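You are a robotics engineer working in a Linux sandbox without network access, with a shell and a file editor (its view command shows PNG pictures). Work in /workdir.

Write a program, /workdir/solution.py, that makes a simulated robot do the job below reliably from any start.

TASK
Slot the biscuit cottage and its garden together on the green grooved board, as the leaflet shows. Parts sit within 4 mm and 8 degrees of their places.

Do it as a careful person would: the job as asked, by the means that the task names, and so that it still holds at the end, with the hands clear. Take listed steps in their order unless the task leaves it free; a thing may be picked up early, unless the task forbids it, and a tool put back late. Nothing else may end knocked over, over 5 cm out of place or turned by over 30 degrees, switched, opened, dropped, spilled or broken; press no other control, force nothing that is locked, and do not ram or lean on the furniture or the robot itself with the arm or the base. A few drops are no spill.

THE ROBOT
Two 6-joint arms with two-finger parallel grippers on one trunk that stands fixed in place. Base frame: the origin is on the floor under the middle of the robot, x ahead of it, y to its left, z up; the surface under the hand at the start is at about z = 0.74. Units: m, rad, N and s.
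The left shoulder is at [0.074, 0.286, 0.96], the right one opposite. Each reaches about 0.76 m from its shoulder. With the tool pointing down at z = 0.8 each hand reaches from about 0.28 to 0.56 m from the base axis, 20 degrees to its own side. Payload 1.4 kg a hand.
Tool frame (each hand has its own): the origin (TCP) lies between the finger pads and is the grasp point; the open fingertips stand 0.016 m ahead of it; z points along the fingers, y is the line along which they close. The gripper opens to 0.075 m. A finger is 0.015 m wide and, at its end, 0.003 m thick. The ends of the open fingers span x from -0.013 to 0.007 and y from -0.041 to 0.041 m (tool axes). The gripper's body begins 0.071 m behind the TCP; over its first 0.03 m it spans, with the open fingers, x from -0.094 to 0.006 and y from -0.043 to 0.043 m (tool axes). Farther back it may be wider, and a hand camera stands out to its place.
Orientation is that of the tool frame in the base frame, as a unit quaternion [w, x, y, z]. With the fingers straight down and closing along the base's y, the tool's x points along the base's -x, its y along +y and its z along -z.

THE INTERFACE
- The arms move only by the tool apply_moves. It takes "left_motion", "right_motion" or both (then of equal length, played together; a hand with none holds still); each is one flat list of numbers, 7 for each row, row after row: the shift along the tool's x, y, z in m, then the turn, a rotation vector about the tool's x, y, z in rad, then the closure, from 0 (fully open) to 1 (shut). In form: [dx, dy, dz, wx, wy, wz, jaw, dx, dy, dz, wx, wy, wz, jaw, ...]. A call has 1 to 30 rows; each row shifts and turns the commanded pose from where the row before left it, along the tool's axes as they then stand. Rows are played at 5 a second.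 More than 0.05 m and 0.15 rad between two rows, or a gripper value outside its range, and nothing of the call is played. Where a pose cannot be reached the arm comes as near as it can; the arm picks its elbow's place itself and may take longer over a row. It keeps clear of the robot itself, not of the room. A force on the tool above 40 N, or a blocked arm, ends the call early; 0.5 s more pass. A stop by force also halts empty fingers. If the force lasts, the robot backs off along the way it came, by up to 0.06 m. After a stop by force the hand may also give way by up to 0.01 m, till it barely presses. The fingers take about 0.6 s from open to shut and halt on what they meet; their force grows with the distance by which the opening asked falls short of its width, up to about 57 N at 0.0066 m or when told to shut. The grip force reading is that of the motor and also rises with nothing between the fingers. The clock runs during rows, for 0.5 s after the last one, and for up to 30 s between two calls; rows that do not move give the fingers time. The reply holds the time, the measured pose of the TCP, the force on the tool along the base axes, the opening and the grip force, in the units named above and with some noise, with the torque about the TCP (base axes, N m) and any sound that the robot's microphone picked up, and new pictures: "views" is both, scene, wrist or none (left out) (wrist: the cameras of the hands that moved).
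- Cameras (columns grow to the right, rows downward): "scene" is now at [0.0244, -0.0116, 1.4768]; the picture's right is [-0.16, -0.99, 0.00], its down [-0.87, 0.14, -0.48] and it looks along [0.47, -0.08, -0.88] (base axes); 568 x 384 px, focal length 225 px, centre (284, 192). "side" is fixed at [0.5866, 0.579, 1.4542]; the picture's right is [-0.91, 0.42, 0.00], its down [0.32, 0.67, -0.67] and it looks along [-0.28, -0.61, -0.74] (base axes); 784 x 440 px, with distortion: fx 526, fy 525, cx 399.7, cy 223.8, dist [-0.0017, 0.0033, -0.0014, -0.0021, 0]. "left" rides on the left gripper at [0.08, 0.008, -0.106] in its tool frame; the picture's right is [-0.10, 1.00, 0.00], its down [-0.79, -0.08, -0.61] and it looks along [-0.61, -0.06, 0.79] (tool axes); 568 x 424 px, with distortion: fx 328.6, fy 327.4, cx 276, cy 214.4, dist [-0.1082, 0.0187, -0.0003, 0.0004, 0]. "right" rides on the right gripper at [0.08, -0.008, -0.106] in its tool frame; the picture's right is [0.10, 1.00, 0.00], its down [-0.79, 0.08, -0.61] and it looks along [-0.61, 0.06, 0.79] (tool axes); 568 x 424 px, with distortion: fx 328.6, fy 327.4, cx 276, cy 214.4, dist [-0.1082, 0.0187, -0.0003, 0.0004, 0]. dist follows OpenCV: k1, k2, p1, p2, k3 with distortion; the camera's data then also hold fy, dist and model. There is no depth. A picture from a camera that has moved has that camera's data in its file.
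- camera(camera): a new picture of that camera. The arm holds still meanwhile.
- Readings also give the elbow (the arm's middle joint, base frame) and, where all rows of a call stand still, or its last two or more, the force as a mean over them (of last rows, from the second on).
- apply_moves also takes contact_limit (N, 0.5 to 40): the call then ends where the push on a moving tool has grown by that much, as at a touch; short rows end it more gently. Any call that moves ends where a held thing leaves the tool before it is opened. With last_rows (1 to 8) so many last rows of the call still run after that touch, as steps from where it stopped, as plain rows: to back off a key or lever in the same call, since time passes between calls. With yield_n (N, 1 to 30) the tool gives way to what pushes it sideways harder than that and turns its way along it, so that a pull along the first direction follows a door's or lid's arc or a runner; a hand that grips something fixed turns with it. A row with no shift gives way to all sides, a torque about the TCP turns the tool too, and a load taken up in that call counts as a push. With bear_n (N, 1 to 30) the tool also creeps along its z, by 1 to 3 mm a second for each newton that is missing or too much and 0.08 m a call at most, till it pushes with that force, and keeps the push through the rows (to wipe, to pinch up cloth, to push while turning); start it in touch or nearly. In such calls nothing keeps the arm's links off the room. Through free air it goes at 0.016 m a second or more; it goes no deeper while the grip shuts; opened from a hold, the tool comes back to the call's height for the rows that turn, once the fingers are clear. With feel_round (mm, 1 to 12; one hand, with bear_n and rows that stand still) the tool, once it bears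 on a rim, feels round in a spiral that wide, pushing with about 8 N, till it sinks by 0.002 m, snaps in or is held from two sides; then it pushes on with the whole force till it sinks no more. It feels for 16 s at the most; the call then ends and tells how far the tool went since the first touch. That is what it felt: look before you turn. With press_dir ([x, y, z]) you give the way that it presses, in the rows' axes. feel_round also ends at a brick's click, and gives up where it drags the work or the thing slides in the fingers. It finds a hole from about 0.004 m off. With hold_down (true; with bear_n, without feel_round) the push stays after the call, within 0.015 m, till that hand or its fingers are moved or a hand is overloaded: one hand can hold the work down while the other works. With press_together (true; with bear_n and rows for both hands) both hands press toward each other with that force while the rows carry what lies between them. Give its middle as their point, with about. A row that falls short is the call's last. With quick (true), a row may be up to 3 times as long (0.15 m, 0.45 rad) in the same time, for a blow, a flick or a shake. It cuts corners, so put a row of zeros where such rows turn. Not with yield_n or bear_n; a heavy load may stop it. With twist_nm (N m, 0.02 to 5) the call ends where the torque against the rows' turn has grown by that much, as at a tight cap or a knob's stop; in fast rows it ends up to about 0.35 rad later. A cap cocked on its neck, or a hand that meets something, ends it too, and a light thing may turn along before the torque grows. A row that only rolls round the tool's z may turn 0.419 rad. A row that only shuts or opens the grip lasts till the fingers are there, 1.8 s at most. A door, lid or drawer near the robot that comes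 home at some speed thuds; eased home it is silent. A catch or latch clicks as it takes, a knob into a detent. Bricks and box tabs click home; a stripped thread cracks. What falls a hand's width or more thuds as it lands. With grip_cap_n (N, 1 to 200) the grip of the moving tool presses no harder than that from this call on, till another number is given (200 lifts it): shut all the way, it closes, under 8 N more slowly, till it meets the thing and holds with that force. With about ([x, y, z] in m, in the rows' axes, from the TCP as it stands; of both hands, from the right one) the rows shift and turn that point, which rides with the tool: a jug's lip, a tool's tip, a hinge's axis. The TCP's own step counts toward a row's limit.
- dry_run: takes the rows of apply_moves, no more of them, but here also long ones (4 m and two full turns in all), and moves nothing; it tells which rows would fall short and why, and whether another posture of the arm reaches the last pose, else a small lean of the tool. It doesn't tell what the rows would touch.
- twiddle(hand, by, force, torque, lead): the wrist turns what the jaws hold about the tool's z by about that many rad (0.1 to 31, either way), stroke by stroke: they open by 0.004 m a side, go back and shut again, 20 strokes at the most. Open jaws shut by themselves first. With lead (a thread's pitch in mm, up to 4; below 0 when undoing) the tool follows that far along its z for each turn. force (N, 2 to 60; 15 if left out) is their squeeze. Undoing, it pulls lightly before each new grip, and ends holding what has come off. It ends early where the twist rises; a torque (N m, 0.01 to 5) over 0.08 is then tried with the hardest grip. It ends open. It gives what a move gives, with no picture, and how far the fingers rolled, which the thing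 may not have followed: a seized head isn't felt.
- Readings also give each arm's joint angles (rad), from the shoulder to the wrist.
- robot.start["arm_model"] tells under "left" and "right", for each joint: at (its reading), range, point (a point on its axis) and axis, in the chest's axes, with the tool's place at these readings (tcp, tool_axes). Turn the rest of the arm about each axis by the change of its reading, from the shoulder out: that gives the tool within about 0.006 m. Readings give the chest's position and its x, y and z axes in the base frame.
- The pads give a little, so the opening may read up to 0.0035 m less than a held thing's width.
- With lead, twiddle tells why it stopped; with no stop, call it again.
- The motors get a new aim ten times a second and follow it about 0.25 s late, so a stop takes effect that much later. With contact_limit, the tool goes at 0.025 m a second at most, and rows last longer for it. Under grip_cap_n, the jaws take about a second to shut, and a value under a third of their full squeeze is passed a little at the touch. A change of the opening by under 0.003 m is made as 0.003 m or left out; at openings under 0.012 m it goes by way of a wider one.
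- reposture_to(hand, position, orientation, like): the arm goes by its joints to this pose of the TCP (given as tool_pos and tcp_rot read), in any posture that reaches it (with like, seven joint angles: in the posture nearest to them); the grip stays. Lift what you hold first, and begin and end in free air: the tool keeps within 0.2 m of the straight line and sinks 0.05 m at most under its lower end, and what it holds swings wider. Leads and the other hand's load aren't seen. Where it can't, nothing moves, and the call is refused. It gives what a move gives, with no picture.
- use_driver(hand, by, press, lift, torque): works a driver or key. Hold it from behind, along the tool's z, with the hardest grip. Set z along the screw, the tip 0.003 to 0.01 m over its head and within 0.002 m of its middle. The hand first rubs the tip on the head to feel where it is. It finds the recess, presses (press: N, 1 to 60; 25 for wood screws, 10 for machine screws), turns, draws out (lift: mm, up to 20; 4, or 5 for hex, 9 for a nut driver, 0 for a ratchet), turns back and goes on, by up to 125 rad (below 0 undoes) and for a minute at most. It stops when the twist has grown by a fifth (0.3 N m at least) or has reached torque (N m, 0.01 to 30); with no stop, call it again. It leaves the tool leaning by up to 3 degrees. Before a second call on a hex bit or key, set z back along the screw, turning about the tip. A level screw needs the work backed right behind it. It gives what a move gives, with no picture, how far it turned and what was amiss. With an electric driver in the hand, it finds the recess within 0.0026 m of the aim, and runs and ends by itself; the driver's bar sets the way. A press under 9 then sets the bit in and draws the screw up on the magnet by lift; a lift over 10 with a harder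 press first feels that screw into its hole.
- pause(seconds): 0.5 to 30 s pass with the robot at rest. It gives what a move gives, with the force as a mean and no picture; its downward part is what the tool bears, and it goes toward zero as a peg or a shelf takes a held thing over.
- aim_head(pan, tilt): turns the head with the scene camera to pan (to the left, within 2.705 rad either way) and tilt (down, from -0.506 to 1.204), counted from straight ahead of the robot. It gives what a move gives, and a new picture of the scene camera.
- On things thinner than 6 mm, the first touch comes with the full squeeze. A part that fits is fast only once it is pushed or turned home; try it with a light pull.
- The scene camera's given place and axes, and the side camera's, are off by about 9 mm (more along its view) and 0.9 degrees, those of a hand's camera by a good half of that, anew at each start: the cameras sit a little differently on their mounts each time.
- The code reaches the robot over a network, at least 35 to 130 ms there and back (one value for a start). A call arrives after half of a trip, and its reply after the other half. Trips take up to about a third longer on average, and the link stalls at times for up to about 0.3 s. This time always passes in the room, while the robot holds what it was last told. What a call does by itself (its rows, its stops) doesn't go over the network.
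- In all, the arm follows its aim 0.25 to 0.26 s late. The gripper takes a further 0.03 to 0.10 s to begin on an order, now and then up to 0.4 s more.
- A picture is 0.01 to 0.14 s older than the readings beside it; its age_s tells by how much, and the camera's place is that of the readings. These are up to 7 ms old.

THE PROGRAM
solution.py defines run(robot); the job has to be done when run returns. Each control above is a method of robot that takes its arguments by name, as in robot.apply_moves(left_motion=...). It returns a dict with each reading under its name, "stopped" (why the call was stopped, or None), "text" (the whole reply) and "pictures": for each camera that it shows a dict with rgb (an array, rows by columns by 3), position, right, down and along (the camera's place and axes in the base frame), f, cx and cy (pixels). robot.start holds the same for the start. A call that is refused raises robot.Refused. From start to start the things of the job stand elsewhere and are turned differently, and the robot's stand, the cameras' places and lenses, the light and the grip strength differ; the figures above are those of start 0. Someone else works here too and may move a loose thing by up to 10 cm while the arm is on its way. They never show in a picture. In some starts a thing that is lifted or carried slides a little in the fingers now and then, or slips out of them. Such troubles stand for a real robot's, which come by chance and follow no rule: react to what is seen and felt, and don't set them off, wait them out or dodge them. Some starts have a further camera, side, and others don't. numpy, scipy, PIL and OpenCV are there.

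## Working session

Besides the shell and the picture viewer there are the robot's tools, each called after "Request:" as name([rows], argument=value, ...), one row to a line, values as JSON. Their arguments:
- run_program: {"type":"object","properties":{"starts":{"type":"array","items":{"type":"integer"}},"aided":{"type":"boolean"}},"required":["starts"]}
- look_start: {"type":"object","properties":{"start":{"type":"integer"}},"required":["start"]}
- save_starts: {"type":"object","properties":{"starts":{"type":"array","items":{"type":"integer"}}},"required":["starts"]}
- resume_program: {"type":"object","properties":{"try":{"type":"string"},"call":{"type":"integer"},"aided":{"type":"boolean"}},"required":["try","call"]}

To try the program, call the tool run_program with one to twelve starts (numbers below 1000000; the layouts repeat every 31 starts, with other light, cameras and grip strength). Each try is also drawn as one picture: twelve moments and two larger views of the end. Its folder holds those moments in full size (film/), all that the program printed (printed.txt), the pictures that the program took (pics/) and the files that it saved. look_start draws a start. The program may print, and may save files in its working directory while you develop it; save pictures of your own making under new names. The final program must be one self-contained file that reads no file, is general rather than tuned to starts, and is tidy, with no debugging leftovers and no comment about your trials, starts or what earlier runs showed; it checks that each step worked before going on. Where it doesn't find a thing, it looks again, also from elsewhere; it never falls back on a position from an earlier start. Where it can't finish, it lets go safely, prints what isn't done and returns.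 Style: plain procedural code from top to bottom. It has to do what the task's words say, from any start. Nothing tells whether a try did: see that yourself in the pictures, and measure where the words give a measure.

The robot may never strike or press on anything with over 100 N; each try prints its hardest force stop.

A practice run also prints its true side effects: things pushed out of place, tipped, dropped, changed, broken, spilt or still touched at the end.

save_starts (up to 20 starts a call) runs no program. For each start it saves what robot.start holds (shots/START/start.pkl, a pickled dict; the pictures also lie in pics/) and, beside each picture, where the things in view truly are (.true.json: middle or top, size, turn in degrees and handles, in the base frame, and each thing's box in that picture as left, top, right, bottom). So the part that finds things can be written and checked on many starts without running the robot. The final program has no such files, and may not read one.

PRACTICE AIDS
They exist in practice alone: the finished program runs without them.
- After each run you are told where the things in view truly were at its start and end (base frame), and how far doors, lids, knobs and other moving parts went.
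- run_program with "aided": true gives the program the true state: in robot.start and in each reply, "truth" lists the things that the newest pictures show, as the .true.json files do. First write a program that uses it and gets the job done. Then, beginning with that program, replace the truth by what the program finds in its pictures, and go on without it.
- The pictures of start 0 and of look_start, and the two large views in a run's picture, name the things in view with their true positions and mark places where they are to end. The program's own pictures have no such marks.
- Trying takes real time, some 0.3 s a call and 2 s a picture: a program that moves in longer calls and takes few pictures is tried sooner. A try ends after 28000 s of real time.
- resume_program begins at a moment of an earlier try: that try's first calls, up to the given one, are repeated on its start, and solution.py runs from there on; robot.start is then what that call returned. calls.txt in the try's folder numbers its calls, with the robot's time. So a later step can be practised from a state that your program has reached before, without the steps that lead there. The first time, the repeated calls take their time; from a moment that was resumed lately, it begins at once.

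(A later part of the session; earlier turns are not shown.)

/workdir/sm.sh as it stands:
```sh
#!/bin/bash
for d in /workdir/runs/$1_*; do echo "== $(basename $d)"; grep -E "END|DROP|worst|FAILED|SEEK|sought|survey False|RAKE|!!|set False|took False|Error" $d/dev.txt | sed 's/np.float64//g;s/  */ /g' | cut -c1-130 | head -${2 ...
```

```bash
cd /workdir && cat src/k_run.py && cat src/i_look.py
```

```text
# ---------------------------------------------------------------- the job

def open_work(world, kind):
    """The places of this kind that are not yet filled, and the parts that are not yet in a place."""
    places, names = [], [name for name, thing in world["things"].items() if thing["kind"] == kind]
    for place in PLACES[kind]:
        there = [name for name in names if world["things"][name]["parent"] == "board" and in_place(world, name, place)]
        if there:
            names.remove(there[0])
        else:
            places.append(place)
    return places, names


def has_fallen(world, name):
    """Whether a loose part lies on its side or on top of something."""
    pose = pose_of(world, name)
    return world["things"][name]["parent"] is None and (pose[2, 2] < np.cos(3 * DEG) or pose[2, 3] > TABLE_Z + 3 * MM)


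def build(world, kind):
    """Fills the places of one kind of part, the hardest first, but a fallen part before all; True once all are filled."""
    world["failed"] = []
    for _ in range(2 * len(PLACES[kind]) + 10):
        places, names = open_work(world, kind)
        if not places or any(children(world, hand) for hand in HANDS) or any(missing(world, name) for name in ["board", *names]):
            break
        fallen = [name for name in names if has_fallen(world, name)]
        plans = [plan_route(world, kind, fallen[:1] or names, place) for place in places]
        costs = [plan["cost"] if plan else np.inf for plan in plans]
        if max(costs) > AWKWARD and not fallen and ease_reach(world, kind, names, places[np.argmax(costs)]):
            continue
        plan = (min if fallen else max)(filter(None, plans), key=lambda plan: plan["cost"], default=None)
        if plan is None:
            break
        if not (take(world, plan) and deliver(world, plan)):
            world["failed"].append(plan)
    return not open_work(world, kind)[0]


def review(world):
    """Looks the work over from both sides, and searches for any part that is plainly no longer where it was set."""
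    shares = {name: [] for name in children(world, "board")}
    for hand in HANDS:
        if watch(world, hand, showing(world, "board"), (0.22, 0.3), (40, 70)):
            view = look(world, hand)
            if fits(track(world, view, "board", NUDGED)):
                for name, seen in shares.items():
                    seen += [share for share in [track(world, view, name, UNSETTLED)] if share is not None]
        park(world, hand)
    for name, seen in shares.items():
        if world["things"][name]["kind"] not in COVERED and not fits(max(seen, default=None)):
            inspect(world, name) or seek(world, name)


def clear_hands(world):
    """Puts down on the table whatever a hand still holds, and draws both hands back."""
    for hand in HANDS:
        for name in children(world, hand):
            for y in sorted(np.arange(-0.3, 0.31, 0.05), key=lambda y: abs(y - pose_of(world, hand)[1, 3])):
                skin = skin_of(bodies_of(world, [name]))
                goal = shift(*(0.3, y) - skin[:, :2].mean(0), TABLE_Z + 2 * MM - skin[:, 2].min()) @ pose_of(world, hand)
                joints = joints_for(shoulder_of(world, hand), goal)
                room = arm_gap(world, surroundings(world, [name]), hand, joints, FULL_OPENING)
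                if room > 2 * MM and strain(world, hand, goal) < np.inf and travel(world, hand, joints):
                    break
            world["things"][name].update(parent=None, local=pose_of(world, name))
            set_opening(world, hand, FULL_OPENING)
            play(world, hand, [])
    for hand in HANDS:
        park(world, hand)


def assemble(world):
    """Follows the leaflet step by step, then looks the work over and mends what has come out of place."""
    if not survey(world):
        print("Not done: the board or some of the kit was not found.")
    elif all(build(world, kind) for kind in ORDER):
        return_board(world)
        review(world)
        for kind in ORDER:
            if kind not in COVERED:
                build(world, kind)


def run(robot):
    world = new_world(robot)
    for stage in (assemble, clear_hands):
        try:
            stage(world)
        except robot.Refused as refusal:
            print("The robot refused a call:", refusal)
    for kind in ORDER:
        if open_work(world, kind)[0]:
            print(f"Not done: {len(open_work(world, kind)[0])} x {kind} not in place.")
# ---------------------------------------------------------------- looking for things

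NUDGED = (on_table(3, 2), on_table(10, 7))
UNSETTLED = (spread(3, 3, 5, 5, 5, 4),)
PROPPED = spread(6, 6, 6, 12, 12, 5)
CELL = 3 * MM
NOWHERE = shift(0.4, 0, 0)
HEAD_SQUARES = [(0.42, -0.32), (0.42, 0), (0.42, 0.32), (0.66, -0.32)], 0.24


def look(world, camera):
    """A new view from this camera."""
    view = make_view(world["robot"].camera(camera=camera)["pictures"][camera])
    view["camera"] = camera + " camera"
    if view["camera"] not in world["things"]:
        put(world, view["camera"], None, None, view["pose"], HEAD_ERROR)
    view["pose"] = pose_of(world, view["camera"])
    return view


def painted(view, bodies, points):
    """The colour, as its difference from the mat's, that the bodies show toward each of these points."""
    eye = view["pose"][:3, 3]
    paint = cast(bodies, eye, unit(points.reshape(-1, 3) - eye))[1].reshape(points.shape[:2])
    return tones(RGB)[paint, 1:] - tones(RGB[PAINT["mat"]])[1:], paint


def level_grid(middle, half, z):
    line = np.arange(-round(half / CELL), round(half / CELL) + 1) * CELL
    return np.stack(np.meshgrid(middle[0] + line, middle[1] + line, [z], indexing="ij"), -1)[:, :, 0]


def unexplained(world, view, names, grid):
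    """The picture's colours on this grid, blank wherever things other than those named account for them."""
    expected, paint = painted(view, occluders(world, view["camera"], names), grid)
    pixels = project(view, grid.reshape(-1, 3)).reshape(*grid.shape[:2], 2)
    seen = sample(view["tones"], pixels)[..., 1:]
    shown = in_picture(view, pixels, 1) & (paint != PAINT["finger"])
    whites = view["tones"][(view["tones"][..., 0] > np.median(view["tones"][..., 0]))
                           & (np.abs(view["tones"][..., 1:]).max(-1) < 0.2)]
    seen = seen - (np.median(whites[:, 1:], axis=0) if len(whites) else 0)
    for number in np.unique(paint):
        colour = (tones(RGB[number]) - tones(RGB[PAINT["mat"]]))[1:]
        share = np.clip(seen @ colour / (colour @ colour + 1e-6), 0, 1.3)
        alike = np.linalg.norm(seen - share[..., None] * colour, axis=-1) < 0.06 + 0.18 * np.linalg.norm(colour)
        shown &= ~(alike & (cv2.dilate((paint == number).astype(np.uint8), np.ones((5, 5))) > 0))
    return (seen * shown[..., None]).astype(np.float32)


def sightings(world, view, name, rest, middle, half):
    """The likeliest poses of a thing that lies as rest does, near middle; best first, each with its score."""
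    names = [name, *children(world, name)]
    bodies = [dict(body, pose=inv(pose_of(world, name)) @ body["pose"]) for body in bodies_of(world, names)]
    skin = carry(rest, skin_of(bodies[name in RACK_GROOVES:]))
    radius, level = np.linalg.norm(skin[:, :2], axis=1).max() + 0.01, TABLE_Z + skin[:, 2].mean()
    patch = level_grid(middle, radius, level)
    seen = unexplained(world, view, names, level_grid(middle, half + radius, level))
    kind = world["things"][name]["kind"]
    found = []
    for heading in np.arange(0, {"gumdrop": 1, "roof": 180}.get(kind, 360), 6 if radius > 0.09 else 10) * DEG:
        pose = shift(*middle[:2], TABLE_Z) @ turn(z=heading) @ rest
        colours, _ = painted(view, [dict(body, pose=pose @ body["pose"]) for body in bodies], patch)
        colours = cv2.GaussianBlur(colours, (0, 0), 0.8)
        mask = cv2.dilate((np.abs(colours).max(-1) > 0.1).astype(np.float32), np.ones((7, 7)))
        score = 2 * cv2.matchTemplate(seen, colours, cv2.TM_CCORR) / (
            cv2.matchTemplate((seen ** 2).sum(-1), mask, cv2.TM_CCORR) + (colours ** 2).sum() + 1e-6)
        for cell in np.argwhere((score == cv2.dilate(score, np.ones((9, 9)))) & (score > 0.3)):
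            found.append((score[tuple(cell)], shift(*(cell - (np.array(score.shape) - 1) / 2) * CELL) @ pose))
    return sorted(found, key=lambda sighting: -sighting[0])


def greenness(world, view, xs, ys):
    """How green the table's plane looks on this grid; masked where it is hidden."""
    grid = np.stack(np.meshgrid(xs, ys, [TABLE_Z], indexing="ij"), -1)[:, :, 0]
    pixels = project(view, grid.reshape(-1, 3)).reshape(*grid.shape[:2], 2)
    hidden = painted(view, occluders(world, view["camera"], []), grid)[1] != PAINT["mat"]
    hidden = cv2.dilate(hidden.astype(np.uint8), np.ones((3, 21))) | ~in_picture(view, pixels, 1)
    return np.ma.array(-sample(view["tones"], pixels)[..., 1], mask=hidden)


def measure_room(world, view):
    """Finds the wall, where the green table ends on the right, and how far to the right the leaflet stands behind the kit."""
    view["pose"], ys = pose_of(world, view["camera"]), np.arange(-0.64, 0.1, MM)
    green = greenness(world, view, np.arange(0.3, 0.7, 0.01), ys)
    rise = np.median([np.convolve(row, np.hanning(15), "same") for row in np.diff(green).filled(0)], axis=0)
    edge = rise[:np.searchsorted(ys, -0.38)].argmax()
    grey, mint = np.ma.median(green[:, edge - 15:edge - 8]), np.ma.median(green[:, edge + 8:edge + 15])
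    mark_room(world)
    behind = greenness(world, view, world["corners"][1, 0] + np.arange(0.08, 0.15, 0.01), ys)
    white = np.convolve((np.abs(behind - grey) < (mint - grey) / 2).filled(False).mean(0), np.ones(16) / 16, "same")
    world["wall"], world["leaflet"] = ys[edge], ys[edge + 20 + (white[edge + 20:] > 0.4).argmax()] - 0.01
    mark_room(world)


def distinct(found, count):
    """The first few of these sightings that differ in place or heading."""
    kept = []
    for score, pose in sorted(found, key=lambda sighting: -sighting[0]):
        if all(np.linalg.norm(pose[:3, 3] - k[:3, 3]) > 0.02 or pose[:3, 0] @ k[:3, 0] < 0.8 for _, k in kept):
            kept.append((score, pose))
    return kept[:count]


def viewpoints(world, hand, point, distances, elevations, count=600):
    """Random reachable joint angles at which the hand's camera has this point in the clear part of its picture."""
    random, mount = world["random"], world["things"][hand + " camera"]["local"]
    bearing = np.arctan2(*(point - SHOULDER[hand][:3, 3])[1::-1])
    for _ in range(count):
        sight = turn(z=bearing + random.uniform(-1.9, 1.9)) @ turn(y=np.pi / 2 + random.uniform(*elevations) * DEG)
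        camera = (shift(*point) @ sight @ shift(z=-random.uniform(*distances)) @ turn(z=random.uniform(-np.pi, np.pi))
                  @ turn(x=-random.uniform(6, 20) * DEG))
        if strain(world, hand, camera @ inv(mount)) < 0.3:
            yield joints_for(shoulder_of(world, hand), camera @ inv(mount)), camera


def watch(world, hand, names, distances=(0.2, 0.36), elevations=(20, 60), unlike=None):
    """Moves this hand to where its camera sees the most of these things, and otherwise than from the point unlike."""
    if children(world, hand):
        return False
    movers = bodies_of(world, names)
    around = surroundings(world, [], arm_now(world, other(hand)))
    others = bodies_of(world, all_but(world, names)) + arm_now(world, other(hand))
    shoulder, middle, choices = shoulder_of(world, hand), skin_of(movers).mean(0), []
    for joints, camera in viewpoints(world, hand, middle, distances, elevations, 3000):
        if arm_gap(world, around, hand, joints, FULL_OPENING) > 20 * MM:
            edges = visible_edges(dict(world["lens"][hand], pose=camera), movers,
                                  others + arm_bodies(shoulder, joints, FULL_OPENING)[:3])
            sight = unit(middle - camera[:3, 3])
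            score = edges["weight"].sum() / np.sqrt(np.linalg.norm(middle - camera[:3, 3])) if edges else 0
            if world["things"][names[0]]["kind"] in (*HALF_OUTLINES, "roof"):
                score *= 0.3 + abs(sight @ (movers[0]["pose"] @ movers[0]["solids"][0]["frame"])[:3, 2])
            if unlike is not None:
                score *= 0.2 + np.linalg.norm(np.cross(sight, unit(middle - unlike)))
            choices.append((score, joints))
        if len(choices) == 20:
            break
    choices.sort(key=lambda choice: -choice[0])
    return any(score > 0 and travel(world, hand, joints, FULL_OPENING) for score, joints in choices[:10])


def fits(share):
    return share is not None and share >= GOOD_SHARE


def missing(world, name):
    return pose_of(world, name)[2, 3] < TABLE_Z / 2


def nearest_first(point):
    return HANDS if point[1] > -0.02 else HANDS[::-1]


def confirm(world, view, name):
    """Tracks what a thing stands on and then the thing itself; the share of its edges that match."""
    parent = world["things"][name]["parent"]
    if parent:
        track(world, view, parent, NUDGED)
    return track(world, view, name, UNSETTLED if parent else NUDGED)


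def inspect(world, name, looks=1):
    """Takes close looks at a thing from different sides, if need be with each hand; True if so many of them find it."""
    unlike = None
    for hand in nearest_first(pose_of(world, name)[:3, 3]) * looks:
        if looks and watch(world, hand, showing(world, name), (0.2, 0.28), (35, 80), unlike):
            looks -= fits(confirm(world, look(world, hand), name))
            unlike = pose_of(world, hand + " camera")[:3, 3]
    return looks == 0


def lay_down(world, name, pose):
    """Notes a thing as lying free on the table at about this pose."""
    world["things"][name].update(parent=None, local=pose)
    reset_unknowns(world, name, own_axes(world, name, on_table(5, 4)))


def prop_up(world, name):
    """Lays a part on top of whatever it overlaps, as it would come to rest; False if it lies clear of everything."""
    skin, others = skin_of(bodies_of(world, [name])), skin_of(bodies_of(world, all_but(world, [name])))
    others = others[np.abs(others[:, 2] - TABLE_Z) < 0.02]
    apart, middle = cKDTree(skin[:, :2]).query(others[:, :2])[0], np.r_[skin[:, :2].mean(0), TABLE_Z]
    if apart.min(initial=1) > 8 * MM:
        return False
    planes = ConvexHull(np.r_[others[apart < 2 * MM] - middle, (skin - middle) * (1, 1, 0), [-UP]]).equations
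    planes = planes[planes[:, 2] > 0.1]
    heights = -planes[:, 3] / planes[:, 2]
    resting = shift(*middle + UP * heights.min()) @ turn(*np.cross(UP, planes[heights.argmin(), :3])) @ shift(*-middle)
    world["things"][name]["local"] = resting @ pose_of(world, name)
    reset_unknowns(world, name, own_axes(world, name, PROPPED))
    return True


def table_sightings(world, view, name, middles, half):
    """The two likeliest poses of a thing in these squares; the leaflet and the other things on the table are no parts."""
    rest = resting_pose(world["things"][name]["kind"])
    found = [sighting for middle in middles for sighting in sightings(world, view, name, rest, middle, half)]
    return distinct([(score, pose) for score, pose in found if name in PLATES or is_free(world, pose[:3, 3])], 2)


def outlooks(world, near):
    """Views of the table, each with the middles and half width of the squares that it shows.

    The head's comes first, then the hands', beginning near this point."""
    for hand in HANDS:
        park(world, hand)
    yield look(world, "scene"), *HEAD_SQUARES
    spots = [np.array((x, y, TABLE_Z)) for x in (0.3, 0.5, 0.7) for y in (-0.42, -0.2, 0.02, 0.24)]
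    spots = sorted((point for point in spots if is_free(world, point)), key=lambda point: np.linalg.norm(point - near))
    for point in [np.r_[near[:2], TABLE_Z]] * 2 + spots:
        for hand in nearest_first(point):
            around = surroundings(world, [], arm_now(world, other(hand)))
            clear = (joints for joints, _ in viewpoints(world, hand, point, (0.3, 0.38), (55, 90))
                     if arm_gap(world, around, hand, joints, FULL_OPENING) == FAR)
            joints = None if children(world, hand) else next(clear, None)
            if joints is not None and travel(world, hand, joints, FULL_OPENING):
                yield look(world, hand), [point], 0.14
                break


def seek(world, name):
    """Searches the table for a thing that is not where it was; True once a close look has confirmed it."""
    near = pose_of(world, name)[:3, 3]
    lay_down(world, name, NOWHERE)
    for view, middles, half in outlooks(world, near):
        for _, pose in table_sightings(world, view, name, middles, half):
            lay_down(world, name, pose)
            looks = 2 if name not in PLATES and prop_up(world, name) else 1
            track(world, view, name)
            if inspect(world, name, looks):
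                mark_room(world)
                return True
            lay_down(world, name, NOWHERE)
    return False


def calibrate(world, hand):
    """Learns the arm's errors from views of the board in widely differing postures; True if enough of them fit."""
    around = surroundings(world, [], arm_now(world, other(hand)))
    choices = [joints for joints, _ in viewpoints(world, hand, pose_of(world, "board")[:3, 3], (0.22, 0.3), (45, 90))
               if arm_gap(world, around, hand, joints, FULL_OPENING) > 0.035]
    postures, learned = [], 0
    while choices and len(postures) < 5:
        postures.append(max(choices, key=lambda joints: min(np.linalg.norm(joints - p) for p in postures or [PARK[hand]])))
    for joints in sorted(postures, key=lambda joints: joints[5]):
        if travel(world, hand, joints, FULL_OPENING):
            if not (fits(track(world, look(world, hand), "board")) or seek(world, "board")):
                return False
            learned += 1
    return learned >= 3


def survey(world):
    """Finds the kit from the head, and with the board learns how the arms and their cameras truly stand."""
    put(world, "board", "board", None, NOWHERE, on_table(5, 4))
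    for rack in RACK_GROOVES:
        put_rack(world, rack, NOWHERE, on_table(5, 4))
    for kind in ("roof", "gumdrop"):
        for number in (1, 2):
            put(world, f"{kind} {number}", kind, None, NOWHERE, on_table(5, 4))
    mark_room(world)
    for hand in HANDS:
        park(world, hand)
    world["robot"].aim_head(pan=0.0, tilt=1.05)
    view = look(world, "scene")
    for name in children(world, None):
        for _, pose in table_sightings(world, view, name, *HEAD_SQUARES)[:1]:
            lay_down(world, name, pose)
            track(world, view, name)
        if name == PLATES[-1]:
            measure_room(world, view)
    if missing(world, "board") and not seek(world, "board"):
        return False
    if not all(calibrate(world, hand) and park(world, hand) for hand in HANDS):
        return False
    measure_room(world, view)
    found = all(inspect(world, name) or seek(world, name) for name in children(world, None)[1:])
    mark_room(world)
    return found
```

```bash
cd /workdir && cat devrun.py && cat res.py && cat pl.sh && cat src/h_move.py
```

```text
"""dev wrapper: logs world snapshots at each picture, and prints what the helpers do"""
import sys,time,copy,pickle
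import core
from core import *
LOG=[];T0=time.time()
def say(*a): print('%4d'%(time.time()-T0),*a,flush=True)
def snap(w): return copy.deepcopy({k:(v.astype('f8') if k=='cov' else v) for k,v in w.items() if k not in('robot','reading','lens')})|{'reading':{k:v for k,v in w['reading'].items() if k not in('pictures','arm_model')}}
def f(x,k=1e3,n=1): return np.round(np.asarray(x,float)*k,n)
def six(x): return '%s %s'%(f(x[:3]),f(x[3:],1/DEG))
class Spy:
    def __init__(s,r): s.r=r;s.start=r.start;s.Refused=r.Refused;s.n=0;s.truth=None
    def __getattr__(s,k):
        def call(**a):
            r=getattr(s.r,k)(**a);s.n+=1;s.last=r
            if r.get('truth'): s.truth=r['truth']
            ex=[l for l in r['text'].split('\n') if 'sound' in l or 'reach' in l or 'leant' in l or 'clear of' in l]
            if r.get('stopped') or ex: say('  !! call',s.n,k,r.get('stopped'),ex)
            return r
        return call
def wrap(name,after):
    g=getattr(core,name)
    def h(*a,**k):
        r=g(*a,**k);after(r,*a,**k);return r
    setattr(core,name,h)
def _look(v,w,c):
    pic=dict(w['robot'].last['pictures'][c]);pic['rgb']=cv2.imencode('.png',pic['rgb'])[1]
    LOG.append({'world':snap(w),'camera':c,'pic':pic,'call':w['robot'].n,'truth':w['robot'].truth});v['no']=len(LOG)-1
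wrap('look',_look)
_track=core.track
def track_(w,v,name,*a,**k):
    b=inv(pose_of(w,v['camera']))@pose_of(w,name);l=w['things'][name]['local'].copy();r=_track(w,v,name,*a,**k)
    say('   pic',v.get('no'),v['camera'][:5],name,None if r is None else round(r,2),'rel',f(np.linalg.norm(to_six(inv(b)@inv(pose_of(w,v['camera']))@pose_of(w,name))[:3])),'own',six(to_six(inv(l)@w['things'][name]['local'])),true_off(w,name) if w['things'][name]['parent'] in('board',*HANDS) else '')
    if 'no' in v: LOG[v['no']]['after']=snap(w)
    return r
core.track=track_
wrap('travel',lambda r,w,h,*a,**k:say('  travel',h,r,f(pose_of(w,h)[:3,3],1,3),'lead',six(core.lead_of(w,h)),'call',w['robot'].n))
def main(robot,body):
    out=sys.stdout;sys.stdout=open('dev.txt','w',buffering=1)
    try: body(Spy(robot))
    except Exception:
        import traceback;traceback.print_exc(file=sys.stdout);traceback.print_exc(file=out)
    finally:
        pickle.dump(LOG,open('log.pkl','wb'));pickle.dump(STEPS,open('steps.pkl','wb'));sys.stdout=out
        pickle.dump([x for h in HANDS for x in [e for e in LOG if e['camera']==h][:1]],open('lens.pkl','wb'))
def desc(p):
    T=p['grip']['tool'];return '%s %s %s%+d at %s tilt %d cost %.1f to %s %s'%(p['pick']['name'],p['hand'],'face' if p['grip']['width']<.012 else 'edge',round(np.degrees(np.arctan2(T[2,0],-T[2,2]))),f(T[:3,3],n=0),round(to_six(p['place']['tilt'])[3]/DEG),p['cost'],p['place']['parent'],f(p['place']['local'][:2,3],n=0))
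_take=core.take
def take_(w,p):
    say('TAKE',desc(p),'call',w['robot'].n);r=_take(w,p);say(' took',r,w['reading'][p['hand']+'_grip_width'],w['reading'][p['hand']+'_gripper_force'],'call',w['robot'].n);return r
core.take=take_
def _set(r,w,h,g,n,seat):
    k=w['things'][n]['kind'];say(' set',r,n,'misfit',f(min(dev_misfit(w,n,q) for q in PLACES[k]),1),'pre',' '.join(TR),'call',w['robot'].n,'t',w['reading']['t']);TR.clear()
_seek=core.seek
def seek_(w,n):
    b=pose_of(w,n)[:3,3];say('SEEK',n,f(b,n=0),'call',w['robot'].n);r=_seek(w,n);say(' sought',r,n,f(pose_of(w,n)[:3,3],n=0));return r
core.seek=seek_
_rake=core.rake
def rake_(w,n,t,d):
    say('RAKE',n,six(to_six(pose_of(w,n))),'way',f(pose_of(w,n)[:2,:3]@t,1,2),f(d),'call',w['robot'].n);r=_rake(w,n,t,d);say(' raked',r,n,six(to_six(pose_of(w,n))));return r
core.rake=rake_
wrap('table_sightings',lambda r,w,v,n,*a:say('   sight',n,[(round(float(s),2),*f(p[:2,3],n=0).tolist()) for s,p in r]))
wrap('set_in',_set)
_off=core.offset_from;TR=[]
def off_(w,n,t,way):
    r=_off(w,n,t,way);h=w['things'][n]['parent'];e='%.1f/%.1f/%.0f'%(r[0]*1e3,r[1]*1e3,-(pose_of(w,h)[:3,:3]@core.lead_of(w,h)[:3])@way*1e3)
    if not TR or TR[-1]!=e: TR.append(e)
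    return r
core.offset_from=off_
def _low(r,*a): say('  lower',r,' '.join(TR));TR.clear()
wrap('lower',_low)
def _lin(r,*a): say('  line',r,' '.join(TR));TR.clear()
wrap('line_up',_lin)
wrap('sway',lambda r,*a:TR.append('W'))
wrap('watch',lambda r,w,h,n,*a,**k:say('  watch',h,r,'dist',f(np.linalg.norm((pose_of(w,h+' camera')-pose_of(w,n[0]))[:3,3]),n=0)))
STEPS=[]
_open=core.open_work
def open_(w,k):
    if not STEPS or STEPS[-1]['call']!=w['robot'].n: STEPS.append({'call':w['robot'].n,'kind':k,'world':snap(w)})
    return _open(w,k)
core.open_work=open_
def restore(robot,run,call):
    import glob
    d=glob.glob(f'/workdir/runs/{run}*/')[0];S=[s for s in pickle.load(open(d+'steps.pkl','rb')) if s['call']==call][0]
    w=S['world'];w.setdefault('drawn',np.zeros(3));w['robot']=robot;robot.n=call;w['lens']={}
    for h in HANDS:
        q=dict(next(x for x in pickle.load(open(d+'lens.pkl','rb')) if x['camera']==h)['pic']);q['rgb']=cv2.imdecode(q['rgb'],1);w['lens'][h]=make_view(q);LOG.append({'camera':h,'pic':dict(q,rgb=cv2.imencode('.png',q['rgb'])[1]),'world':snap(w)})
    return w,S['kind']
def true_off(w,name):
    '''true minus estimated place of a part's middle against the board (board axes, mm)'''
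    T=w['robot'].truth
    if not T: return ''
    k=w['things'][name]['kind'];B=[t for t in T if 'board' in t['name']];P=[t for t in T if t['name'].startswith(k)]
    if not(B and P) or k not in SKINS or k=='board': return ''
    Bt=shift(*B[0]['centre'][:2],TABLE_Z)@turn(z=B[0]['yaw']*DEG)
    e=carry(inv(pose_of(w,'board'))@pose_of(w,name),(SKINS[k].min(0)+SKINS[k].max(0))/2)
    t=min(P,key=lambda t:np.linalg.norm(carry(inv(Bt),np.array(t['centre']))-e))
    return 'TRUE-EST %s tilt %s/%.0f'%(f(carry(inv(Bt),np.array(t['centre']))-e),t['tilt'],np.degrees(np.arccos(pose_of(w,name)[2,2])))
def _reach(r,w,h,g,*a): say('   reach',r,six(to_six(inv(g)@pose_of(w,h))),'call',w['robot'].n)
wrap('reach',_reach)
def _survey(r,w):
    say('survey',r)
    for n in children(w,None): say('  ',n,six(to_six(pose_of(w,n))))
wrap('survey',_survey)
wrap('build',lambda r,w,k:r or say('FAILED',k))
_review=core.review
def review_(w): say('REVIEW call',w['robot'].n);_review(w)
core.review=review_
def _end(r,w):
    say('END t',w['reading']['t'],'cpu',round(time.process_time()),'open',{k:len(_open(w,k)[0]) for k in ORDER if _open(w,k)[0]})
    say('  worst',max((min(dev_misfit(w,n,q) for q in PLACES[t['kind']]),n) for n,t in w['things'].items() if t['kind'] in PLACES))
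wrap('clear_hands',_end)
def dev_misfit(w,n,q):
    t=w['things'][n];l=t['local'];t['local']=inv(pose_of(w,'board'))@pose_of(w,n);r=core.misfit(w,n,q);t['local']=l;return r
wrap('measure_room',lambda r,w,v:say('  room wall',f(w['wall'],n=0),'leaflet',f(w['leaflet'],n=0)))
wrap('squeeze',lambda r,w,h,*a:say('   squeezed',f(w['reading'][h+'_grip_width']),w['reading'][h+'_gripper_force']))

PLAYS=open('plays.txt','w',buffering=1) if 'runs' not in __import__('os').listdir('.') else None
def _play(r,w,h,*a,**k):
    if PLAYS:
        R=w['reading'];T=read_pose(R,h);L=core.lead_of(w,h)
        print(w['robot'].n,h[0],'t',R['t'],'pos',f(T[:3,3]),'lead',f(T[:3,:3]@L[:3]),f(T[:3,:3]@L[3:],1/DEG),'dq',f(joints_for(SHOULDER[h],w['aim'][h])-w['joints'][h],n=0),'q',f(w['joints'][h],1,2),'F',R.get(h+'_force'),f(R[h+'_grip_width']),R[h+'_gripper_force'],file=PLAYS)
wrap('play',_play)
import sys
open('/workdir/solution.py','w').write(f'''import sys; sys.path.insert(0,'/workdir')
import devrun,core
from core import *
def body(robot):
    w,kind=devrun.restore(robot,'{sys.argv[1]}',{sys.argv[2]})
    for k in ORDER[ORDER.index(kind):][:{sys.argv[3]}]:
        if not core.build(w,k): break
def run(robot): devrun.main(robot,body)
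''')
#!/bin/bash
# pl.sh RUN first last
awk -v a=$2 -v b=$3 '$1>=a && $1<=b' /workdir/runs/$1*/plays.txt | sed 's/  */ /g;s/\[ /[/g;s/ \]/]/g;s/, / /g'
# ---------------------------------------------------------------- moving

PARK = {hand: joints_for(SHOULDER[hand], shift(0.33, y, 1.15) @ turn(y=-1.0) @ DOWN)
        for hand, y in zip(HANDS, (0.33, -0.31))}
LEVERS = np.array([0.5, 0.5, 0.45, 0.3, 0.22, 0.13])
MOST_LEAD = 14 * MM


def as_read(world, hand, joints):
    """The pose that the tool reads when the joints truly stand at these angles."""
    return links_at(SHOULDER[hand], joints - joint_bias(world, hand))[-1]


def lead_of(world, hand):
    """How far the commanded pose lies from where the tool has come to rest, in the tool's axes."""
    return to_six(inv(read_pose(world["reading"], hand)) @ world["aim"][hand])


def slackness(world, hand):
    """How many times farther than usual the tool trails its command, now that the arm is stretched so far."""
    return max(1.0, (np.linalg.norm((pose_of(world, hand) - SHOULDER[hand])[:2, 3]) / 0.46) ** 2)


def between(start, end, step):
    six = to_six(inv(start) @ end)
    count = int(np.ceil(max(np.linalg.norm(six[:3]) / step, np.linalg.norm(six[3:]) / min(0.145, 5 * step), 1)))
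    return [start @ from_six(six * (i + 1) / count) for i in range(count)]


def play(world, hand, aims, step=0.03, **options):
    """Leads the commanded pose through these aims and lets the arm come to rest; False where it was cut short."""
    poses = [world["aim"][hand]]
    for aim in aims:
        poses += between(poses[-1], aim, step)
    rows = [[*to_six(inv(a) @ b), world["jaw"][hand]] for a, b in zip(poses, poses[1:] + poses[-1:])]
    for first in range(0, len(rows), 30):
        reply = world["robot"].apply_moves(**{hand + "_motion": np.ravel(rows[first:first + 30]).tolist()}, **options)
        take_reading(world, reply)
        if reply["stopped"] or "out of reach" in reply["text"]:
            world["aim"][hand] = read_pose(reply, hand)
            return False
    world["aim"][hand] = poses[-1]
    return True


def set_opening(world, hand, opening):
    world["jaw"][hand] = float(np.clip(1 - opening / FULL_OPENING, 0, 1))


def shortened(vector, most):
    return vector * min(1, most / (np.linalg.norm(vector) + 1e-9))


def glide(world, hand, goal, step=6 * MM):
    """Goes straight to this tool pose, keeping the lead that the joints' friction needs but no more."""
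    lead, axes = lead_of(world, hand), read_pose(world["reading"], hand)[:3, :3]
    ahead, slack = axes @ lead[:3], slackness(world, hand)
    ahead = np.r_[shortened(ahead[:2], 4.5 * MM * np.sqrt(slack)), shortened(ahead[2:], 7 * MM * slack)]
    lead = np.r_[ahead @ axes, shortened(lead[3:], 1.5 * DEG)]
    joints = np.clip(joints_for(shoulder_of(world, hand), goal) - joint_bias(world, hand), JOINT_LOW, JOINT_HIGH)
    return play(world, hand, [links_at(SHOULDER[hand], joints)[-1] @ from_six(lead)], step)


def reach(world, hand, goal, tolerance, tries=4):
    """Glides to this tool pose until the readings agree; False if it is held up.

    The tolerance is one length, or three in the tool's axes."""
    for _ in range(tries):
        miss = to_six(inv(goal) @ pose_of(world, hand))
        if (np.abs(miss[:3]) < tolerance).all() and np.abs(miss[3:]).max() < 1.5 * DEG:
            break
        if not glide(world, hand, goal) or np.linalg.norm(lead_of(world, hand)[:3]) > MOST_LEAD * slackness(world, hand):
            return False
    return True


def relax(world, hand):
    """Takes the push off the tool."""
    play(world, hand, [read_pose(world["reading"], hand)])


def sway(world, hand, first, second):
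    """Leads the tool twice round the ellipse with these half axes, while its push stays."""
    points = [np.sin(angle) * first + np.cos(angle) * second for angle in np.arange(25) * np.pi / 6]
    return play(world, hand, [shift(*point) @ world["aim"][hand] for point in points] + [world["aim"][hand]])


def lifted(shoulder, joints, height):
    """The joints with the tool raised by this much, and drawn in as far as the reach demands."""
    tool = links_at(shoulder, joints)[-1]
    inward = unit((shoulder - tool)[:3, 3] * (1, 1, 0))
    for back in np.arange(0, 0.17, 0.02) if height else ():
        joints = joints_for(shoulder, shift(*(UP * height + inward * back)) @ tool)
        joints = np.clip(joints, JOINT_LOW + 0.12, JOINT_HIGH - 0.12)
        if joints[2] > 0.65:
            break
    return joints


def joint_line(start, end, step):
    count = int(np.ceil(np.linalg.norm((end - start) * LEVERS) / step + 1e-6))
    return [start + (end - start) * (i + 1) / count for i in range(count)]


def room_along(world, around, hand, start, end, opening, floor):
    """The least room round the arm and what it holds on this line of joints; it stops looking below floor."""
    held = carry(inv(pose_of(world, hand)), np.r_[np.zeros((0, 3)), *(
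        skin_of(bodies_of(world, [name]))[::4] for name in children(world, hand))])
    room, line = FAR, joint_line(start, end, 0.022)
    for joints in line[::4] + line[2::4] + line[1::2]:
        room = min(room, arm_gap(world, around, hand, joints, opening, held, 2))
        if room <= floor:
            break
    return room


def find_path(world, hand, goal, opening, arms):
    """Up, across and down again, no higher than it takes: the corners in joints, and the room they leave."""
    around, shoulder, ends = surroundings(world, children(world, hand), arms), shoulder_of(world, hand), []
    for joints in (true_joints(world, hand), goal):
        floor = min(room_along(world, around, hand, joints, joints, opening, -1), 8 * MM) - 3 * MM
        vias = {height: lifted(shoulder, joints, height) for height in (0, 0.025, 0.05, 0.085, 0.12, 0.17)}
        ends.append([])
        for height, via in vias.items():
            if room_along(world, around, hand, ends[-1][-1][1] if ends[-1] else via, via, opening, floor) <= floor:
                break
            ends[-1].append((height, via))
    paths = [(a + b, [first, last]) for a, first in ends[0] for b, last in ends[1]]
    paths += [(1 + a + b, [first, PARK[hand], last]) for a, first in ends[0][-2:] for b, last in ends[1][-2:]]
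    first, last = (end[-1][1] for end in ends)
    for mix in world["random"].random((16, 7)):
        paths.append((2, [first, lifted(shoulder, first + (last - first) * mix[:6], 0.01 + 0.2 * mix[6]), last]))
    best, most = None, 0.0
    for effort, vias in sorted(paths, key=lambda path: path[0]):
        if most > (28 if effort < 2 else 14) * MM:
            break
        room = FAR
        for a, b in zip(vias, vias[1:]):
            room = min(room, room_along(world, around, hand, a, b, opening, most + 2 * MM)) if room > most + 2 * MM else 0
        if room > most + 2 * MM:
            best, most = vias + [goal], room
    return best, most


def travel(world, hand, goal, opening=None):
    """Takes the arm through free air to these joint angles; an empty other hand makes way if need be."""
    width = max(opening or 0, world["reading"][hand + "_grip_width"])
    path, room = find_path(world, hand, goal, width, arm_now(world, other(hand)))
    apart = cKDTree(skin_of(arm_now(world, other(hand)))).query(skin_of(arm_bodies(shoulder_of(world, hand), goal, width)))
    crowded = (room < 20 * MM or apart[0].min() < 60 * MM) and goal is not PARK[hand]
    if crowded and not children(world, other(hand)) and not parked(world, other(hand)):
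        park(world, other(hand))
        path, room = find_path(world, hand, goal, width, arm_now(world, other(hand)))
    if room < 5 * MM:
        return False
    if opening is not None:
        set_opening(world, hand, opening)
    line = [true_joints(world, hand)]
    for corner, step in zip(path, (0.025, *[0.05] * (len(path) - 2), 0.02)):
        if np.abs(corner - line[-1]).max() > 1e-3:
            line += joint_line(line[-1], corner, step) + [corner]
    return play(world, hand, [as_read(world, hand, joints) for joints in line[1:]], 0.048)


def parked(world, hand):
    return np.abs(true_joints(world, hand) - PARK[hand]).max() < 0.15


def park(world, hand):
    """Draws an arm back. There it touches nothing, so a long lead means that the command has drifted."""
    arrived = parked(world, hand) or travel(world, hand, PARK[hand])
    if arrived and np.linalg.norm(lead_of(world, hand)[:3]) > 9 * MM:
        world["aim"][hand] = read_pose(world["reading"], hand)
    return arrived
```

```bash
cd /workdir && ls runs | tr '\n' ' ' && echo && grep -h "TAKE" runs/03[5-9]_*/dev.txt | sed 's/  */ /g' | awk '{k=$3; if($0~/face/) f[k]++; else e[k]++} END{for(k in e) print k,e[k],f[k]+0}' && grep -H -A40 "TAKE.*face" runs/03[5-9]_*/dev.txt | grep -E "TAKE.*face|squeezed" | sed 's/  */ /g;s/runs\///;s/\/dev.txt//' | cut -c1-140
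```

```text
002_start1 004_start3 005_start3 006_start5 007_start15 007_start22 007_start5 008_start28 009_start22 009_start5 010_start2 011_start2 011_start7 012_start7 013_start7 014_start7 015_start7 016_start7 017_start2 017_start4 017_start7 017_start9 018_start9 019_start0 019_start11 019_start12 019_start2 019_start21 019_start9 020_start21 021_start21 022_start9 023_start21 024_start9 025_start9 026_start9 027_start9 028_start21 029_start9 030_start21 030_start39 030_start43 030_start56 030_start60 030_start9 031_start56 032_start56 033_start39 034_start39 035_start42 035_start43 035_start49 035_start52 035_start53 035_start57 035_start59 035_start60 036_start49 037_start31 037_start50 037_start74 037_start80 037_start84 037_start87 037_start88 037_start91 038_start0 039_start100 039_start101 039_start94 039_start95 039_start96 039_start97 039_start98 039_start99 
gable 44 1
cleft 31 0
fence 38 17
gate 11 3
frog 17 0
pointed 25 0
wall 48 2
roof 48 0
gumdrop 48 0
toadstool 19 0
035_start42:1041 TAKE fence 4 right face-42 at [ 0. 0. 30.] tilt 0 cost 1.6 to board [-132. -40.] call 452
035_start42-1055 squeezed 7.8 6.4
035_start42-1126 squeezed 66.6 10.2
035_start43: 201 TAKE wall 1 left face-28 at [ 0. 0. 50.] tilt 0 cost 2.1 to board [-81. 36.] call 67
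035_start43- 216 squeezed 7.8 5.4
035_start43- 282 squeezed 59.8 7.1
035_start52:1154 TAKE gate 5 right face+0 at [ 0. 0. 37.] tilt 0 cost 1.0 to board [ 0. -92.] call 452
035_start52-1171 squeezed 6.7 4.3
035_start52:1238 TAKE fence 4 right face+0 at [ 0. 0. 30.] tilt 0 cost 1.2 to board [-72. -92.] call 479
035_start52-1269 squeezed 6.1 5.7
035_start52-1356 squeezed 66.2 8.5
035_start59: 971 TAKE gate 5 right face+0 at [ 0. 0. 37.] tilt 0 cost 1.0 to board [ 0. -92.] call 410
035_start59- 991 squeezed 6.6 5.3
035_start59:1047 TAKE fence 3 right face+0 at [ 0. 0. 30.] tilt 0 cost 1.2 to board [-72. -92.] call 437
035_start59-1069 squeezed 6.6 5.3
035_start59-1201 squeezed 66.8 7.1
037_start31: 490 TAKE gable 4 left face+0 at [ 0. 0. 86.] tilt 0 cost 1.0 to board [-45. 70.] call 226
037_start31- 499 squeezed 7.8 8.3
037_start31:1212 TAKE fence 4 right face+0 at [ 0. 0. 30.] tilt 0 cost 1.2 to board [-72. -92.] call 533
037_start31-1224 squeezed 7.8 10.4
037_start31-1290 squeezed 67.0 10.4
037_start50: 889 TAKE fence 1 left face-49 at [ 0. 0. 30.] tilt 0 cost 1.7 to board [-132. -40.] call 439
037_start50- 913 squeezed 6.8 5.8
037_start50: 967 TAKE fence 3 right face-28 at [ 0. 0. 30.] tilt 0 cost 1.6 to board [-72. -92.] call 479
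037_start50- 978 squeezed 7.8 6.4
037_start50:1055 TAKE fence 4 right face-42 at [ 0. 0. 30.] tilt 0 cost 1.6 to board [ 72. -92.] call 507
037_start50-1071 squeezed 6.2 3.7
037_start50:1121 TAKE fence 2 right face-42 at [ 0. 0. 30.] tilt 0 cost 1.6 to board [132. -40.] call 532
037_start50-1134 squeezed 7.8 6.4
037_start74:1250 TAKE fence 1 left face-49 at [ 0. 0. 30.] tilt 0 cost 1.8 to board [-132. -40.] call 549
037_start74-1279 squeezed 6.0 44.1
037_start74:1333 TAKE fence 3 right face-28 at [ 0. 0. 30.] tilt 0 cost 1.6 to board [-72. -92.] call 586
037_start74-1348 squeezed 7.2 5.8
037_start74-1411 squeezed 66.6 9.2
037_start80:1088 TAKE fence 4 right face-42 at [ 0. 0. 30.] tilt 0 cost 1.6 to board [-132. -40.] call 505
037_start80-1102 squeezed 7.8 7.5
037_start80-1187 squeezed 67.1 7.1
037_start87: 160 TAKE wall 1 right face-42 at [-47. 0. 48.] tilt 0 cost 2.2 to board [-81. 36.] call 64
037_start87- 179 squeezed 6.7 4.4
037_start87- 219 squeezed 59.8 10.2
037_start91:1073 TAKE fence 4 right face-42 at [ 0. 0. 30.] tilt 0 cost 1.6 to board [-132. -40.] call 508
037_start91-1091 squeezed 6.6 5.9
037_start91-1180 squeezed 66.4 12.0
039_start100:1154 TAKE fence 4 right face-42 at [ 0. 0. 30.] tilt 0 cost 1.6 to board [-132. -40.] call 543
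039_start100-1169 squeezed 7.9 5.7
039_start100-1246 squeezed 67.0 6.4
039_start94:1372 TAKE fence 1 right face-49 at [-17. 0. 30.] tilt 0 cost 2.3 to board [132. -40.] call 630
039_start94-1405 squeezed 4.6 41.4
039_start94:1469 TAKE fence 4 right face-42 at [ 0. 0. 30.] tilt 0 cost 1.6 to board [-132. -40.] call 670
039_start94-1498 squeezed 4.6 47.4
039_start98: 971 TAKE gate 5 right face+0 at [ 0. 0. 37.] tilt 0 cost 1.0 to board [ 0. -92.] call 479
039_start98- 989 squeezed 4.7 40.8
039_start98:1320 TAKE fence 4 right face+0 at [ 0. 0. 30.] tilt 0 cost 1.2 to board [-72. -92.] call 590
039_start98-1343 squeezed 8.2 6.4
039_start98-1465 squeezed 66.1 10.1
039_start98:1619 TAKE fence 4 left face+0 at [ 0. 0. 30.] tilt 0 cost 1.2 to board [-72. -92.] call 663
039_start98-1637 squeezed 7.8 6.8
```

```bash
cd /workdir && cat > v/sq.py <<'E'
import glob,re,sys
for d in sorted(glob.glob('/workdir/runs/03[5-9]_*')):
    L=open(d+'/dev.txt').read().split('\n')
    try: P={int(l.split()[0]):l for l in open(d+'/plays.txt') if l.strip()}
    except: continue
    for i,l in enumerate(L):
        if 'TAKE' in l and 'face' in l:
            c0=int(l.split('call')[1])
            t=[x for x in L[i:] if ' took' in x][0];c1=int(t.split('call')[1])
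            seq=[(n,)+tuple(map(float,P[n].split()[-2:])) for n in range(c0,c1+1) if n in P]
            print(d[-12:],' '.join(l.split()[2:6]),' '.join('%.1f/%.1f'%s[1:] for s in seq if s[1]<22))
E
python3 v/sq.py; sed -n 1,40p src/f_world.py | grep -n FULL_OPENING; grep -n "FULL_OPENING =" src/*.py; ls runs/016* runs/015* runs/014* runs/013* runs/012* | head -60
```

```text
/035_start42 fence 4 right face-42 14.3/0.1 7.8/6.4 7.8/6.4
/035_start43 wall 1 left face-28 14.3/0.0 7.8/5.4 7.8/5.3 7.8/5.5
/035_start52 gate 5 right face+0 14.4/0.1 7.0/0.1 13.8/0.1 6.7/4.3 6.7/4.3
/035_start52 fence 4 right face+0 13.8/0.0 6.4/0.5 14.4/0.1 6.7/0.0 13.8/0.0 6.4/3.4 14.4/0.2 6.4/0.0 13.4/0.0 6.1/5.7 6.1/5.4
/035_start59 gate 5 right face+0 14.0/0.0 7.3/0.0 14.3/0.1 6.6/2.1 13.6/0.1 6.6/5.3 6.6/5.2 6.6/5.3
/035_start59 fence 3 right face+0 13.6/0.1 11.9/0.2 14.3/0.2 6.6/0.9 13.6/0.0 6.6/5.3 6.6/5.1
/037_start31 gable 4 left face+0 14.1/0.1 7.8/8.3 7.8/9.4 7.8/8.7
/037_start31 fence 4 right face+0 14.1/0.1 7.8/10.4 7.8/10.0 7.8/9.8
/037_start50 fence 1 left face-49 13.6/0.0 7.2/0.0 14.4/0.2 6.8/1.3 14.0/0.0 6.8/5.8 6.8/5.5 6.8/5.3
/037_start50 fence 3 right face-28 14.4/0.1 7.8/6.4 7.8/6.6
/037_start50 fence 4 right face-42 13.8/0.1 6.8/0.1 13.8/0.1 6.2/3.7 6.2/3.7
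/037_start50 fence 2 right face-42 14.4/0.1 7.8/6.4 7.8/6.2
/037_start74 fence 1 left face-49 13.8/0.1 7.5/0.1 13.5/0.1 7.2/0.0 14.1/0.0 6.9/1.8 14.1/0.0 6.0/44.1 6.0/43.6 6.0/43.1
/037_start74 fence 3 right face-28 14.1/0.0 11.1/0.1 14.1/0.0 7.2/5.8 7.2/6.2
/037_start80 fence 4 right face-42 14.3/0.0 7.8/7.5 7.8/7.5 7.8/6.7
/037_start87 wall 1 right face-42 13.8/0.1 7.4/0.1 14.4/0.1 7.0/1.2 13.8/0.0 6.7/4.4 6.7/4.6 6.7/4.4
/037_start91 fence 4 right face-42 13.9/0.1 7.3/0.0 14.3/0.0 6.8/1.3 13.9/0.0 6.6/5.9 6.6/6.3
runs/012_start7:
calls.txt
film
film.png
pics
printed.txt
solution.py

runs/013_start7:
calls.txt
film
film.png
printed.txt
solution.py

runs/014_start7:
calls.txt
film
film.png
printed.txt
solution.py

runs/015_start7:
calls.txt
film
film.png
printed.txt
solution.py

runs/016_start7:
calls.txt
film
film.png
printed.txt
solution.pyTraceback (most recent call last):
  File "/workdir/v/sq.py", line 3, in <module>
    L=open(d+'/dev.txt').read().split('\n')
      ~~~~^^^^^^^^^^^^^^
FileNotFoundError: [Errno 2] No such file or directory: '/workdir/runs/038_start0/dev.txt'
```

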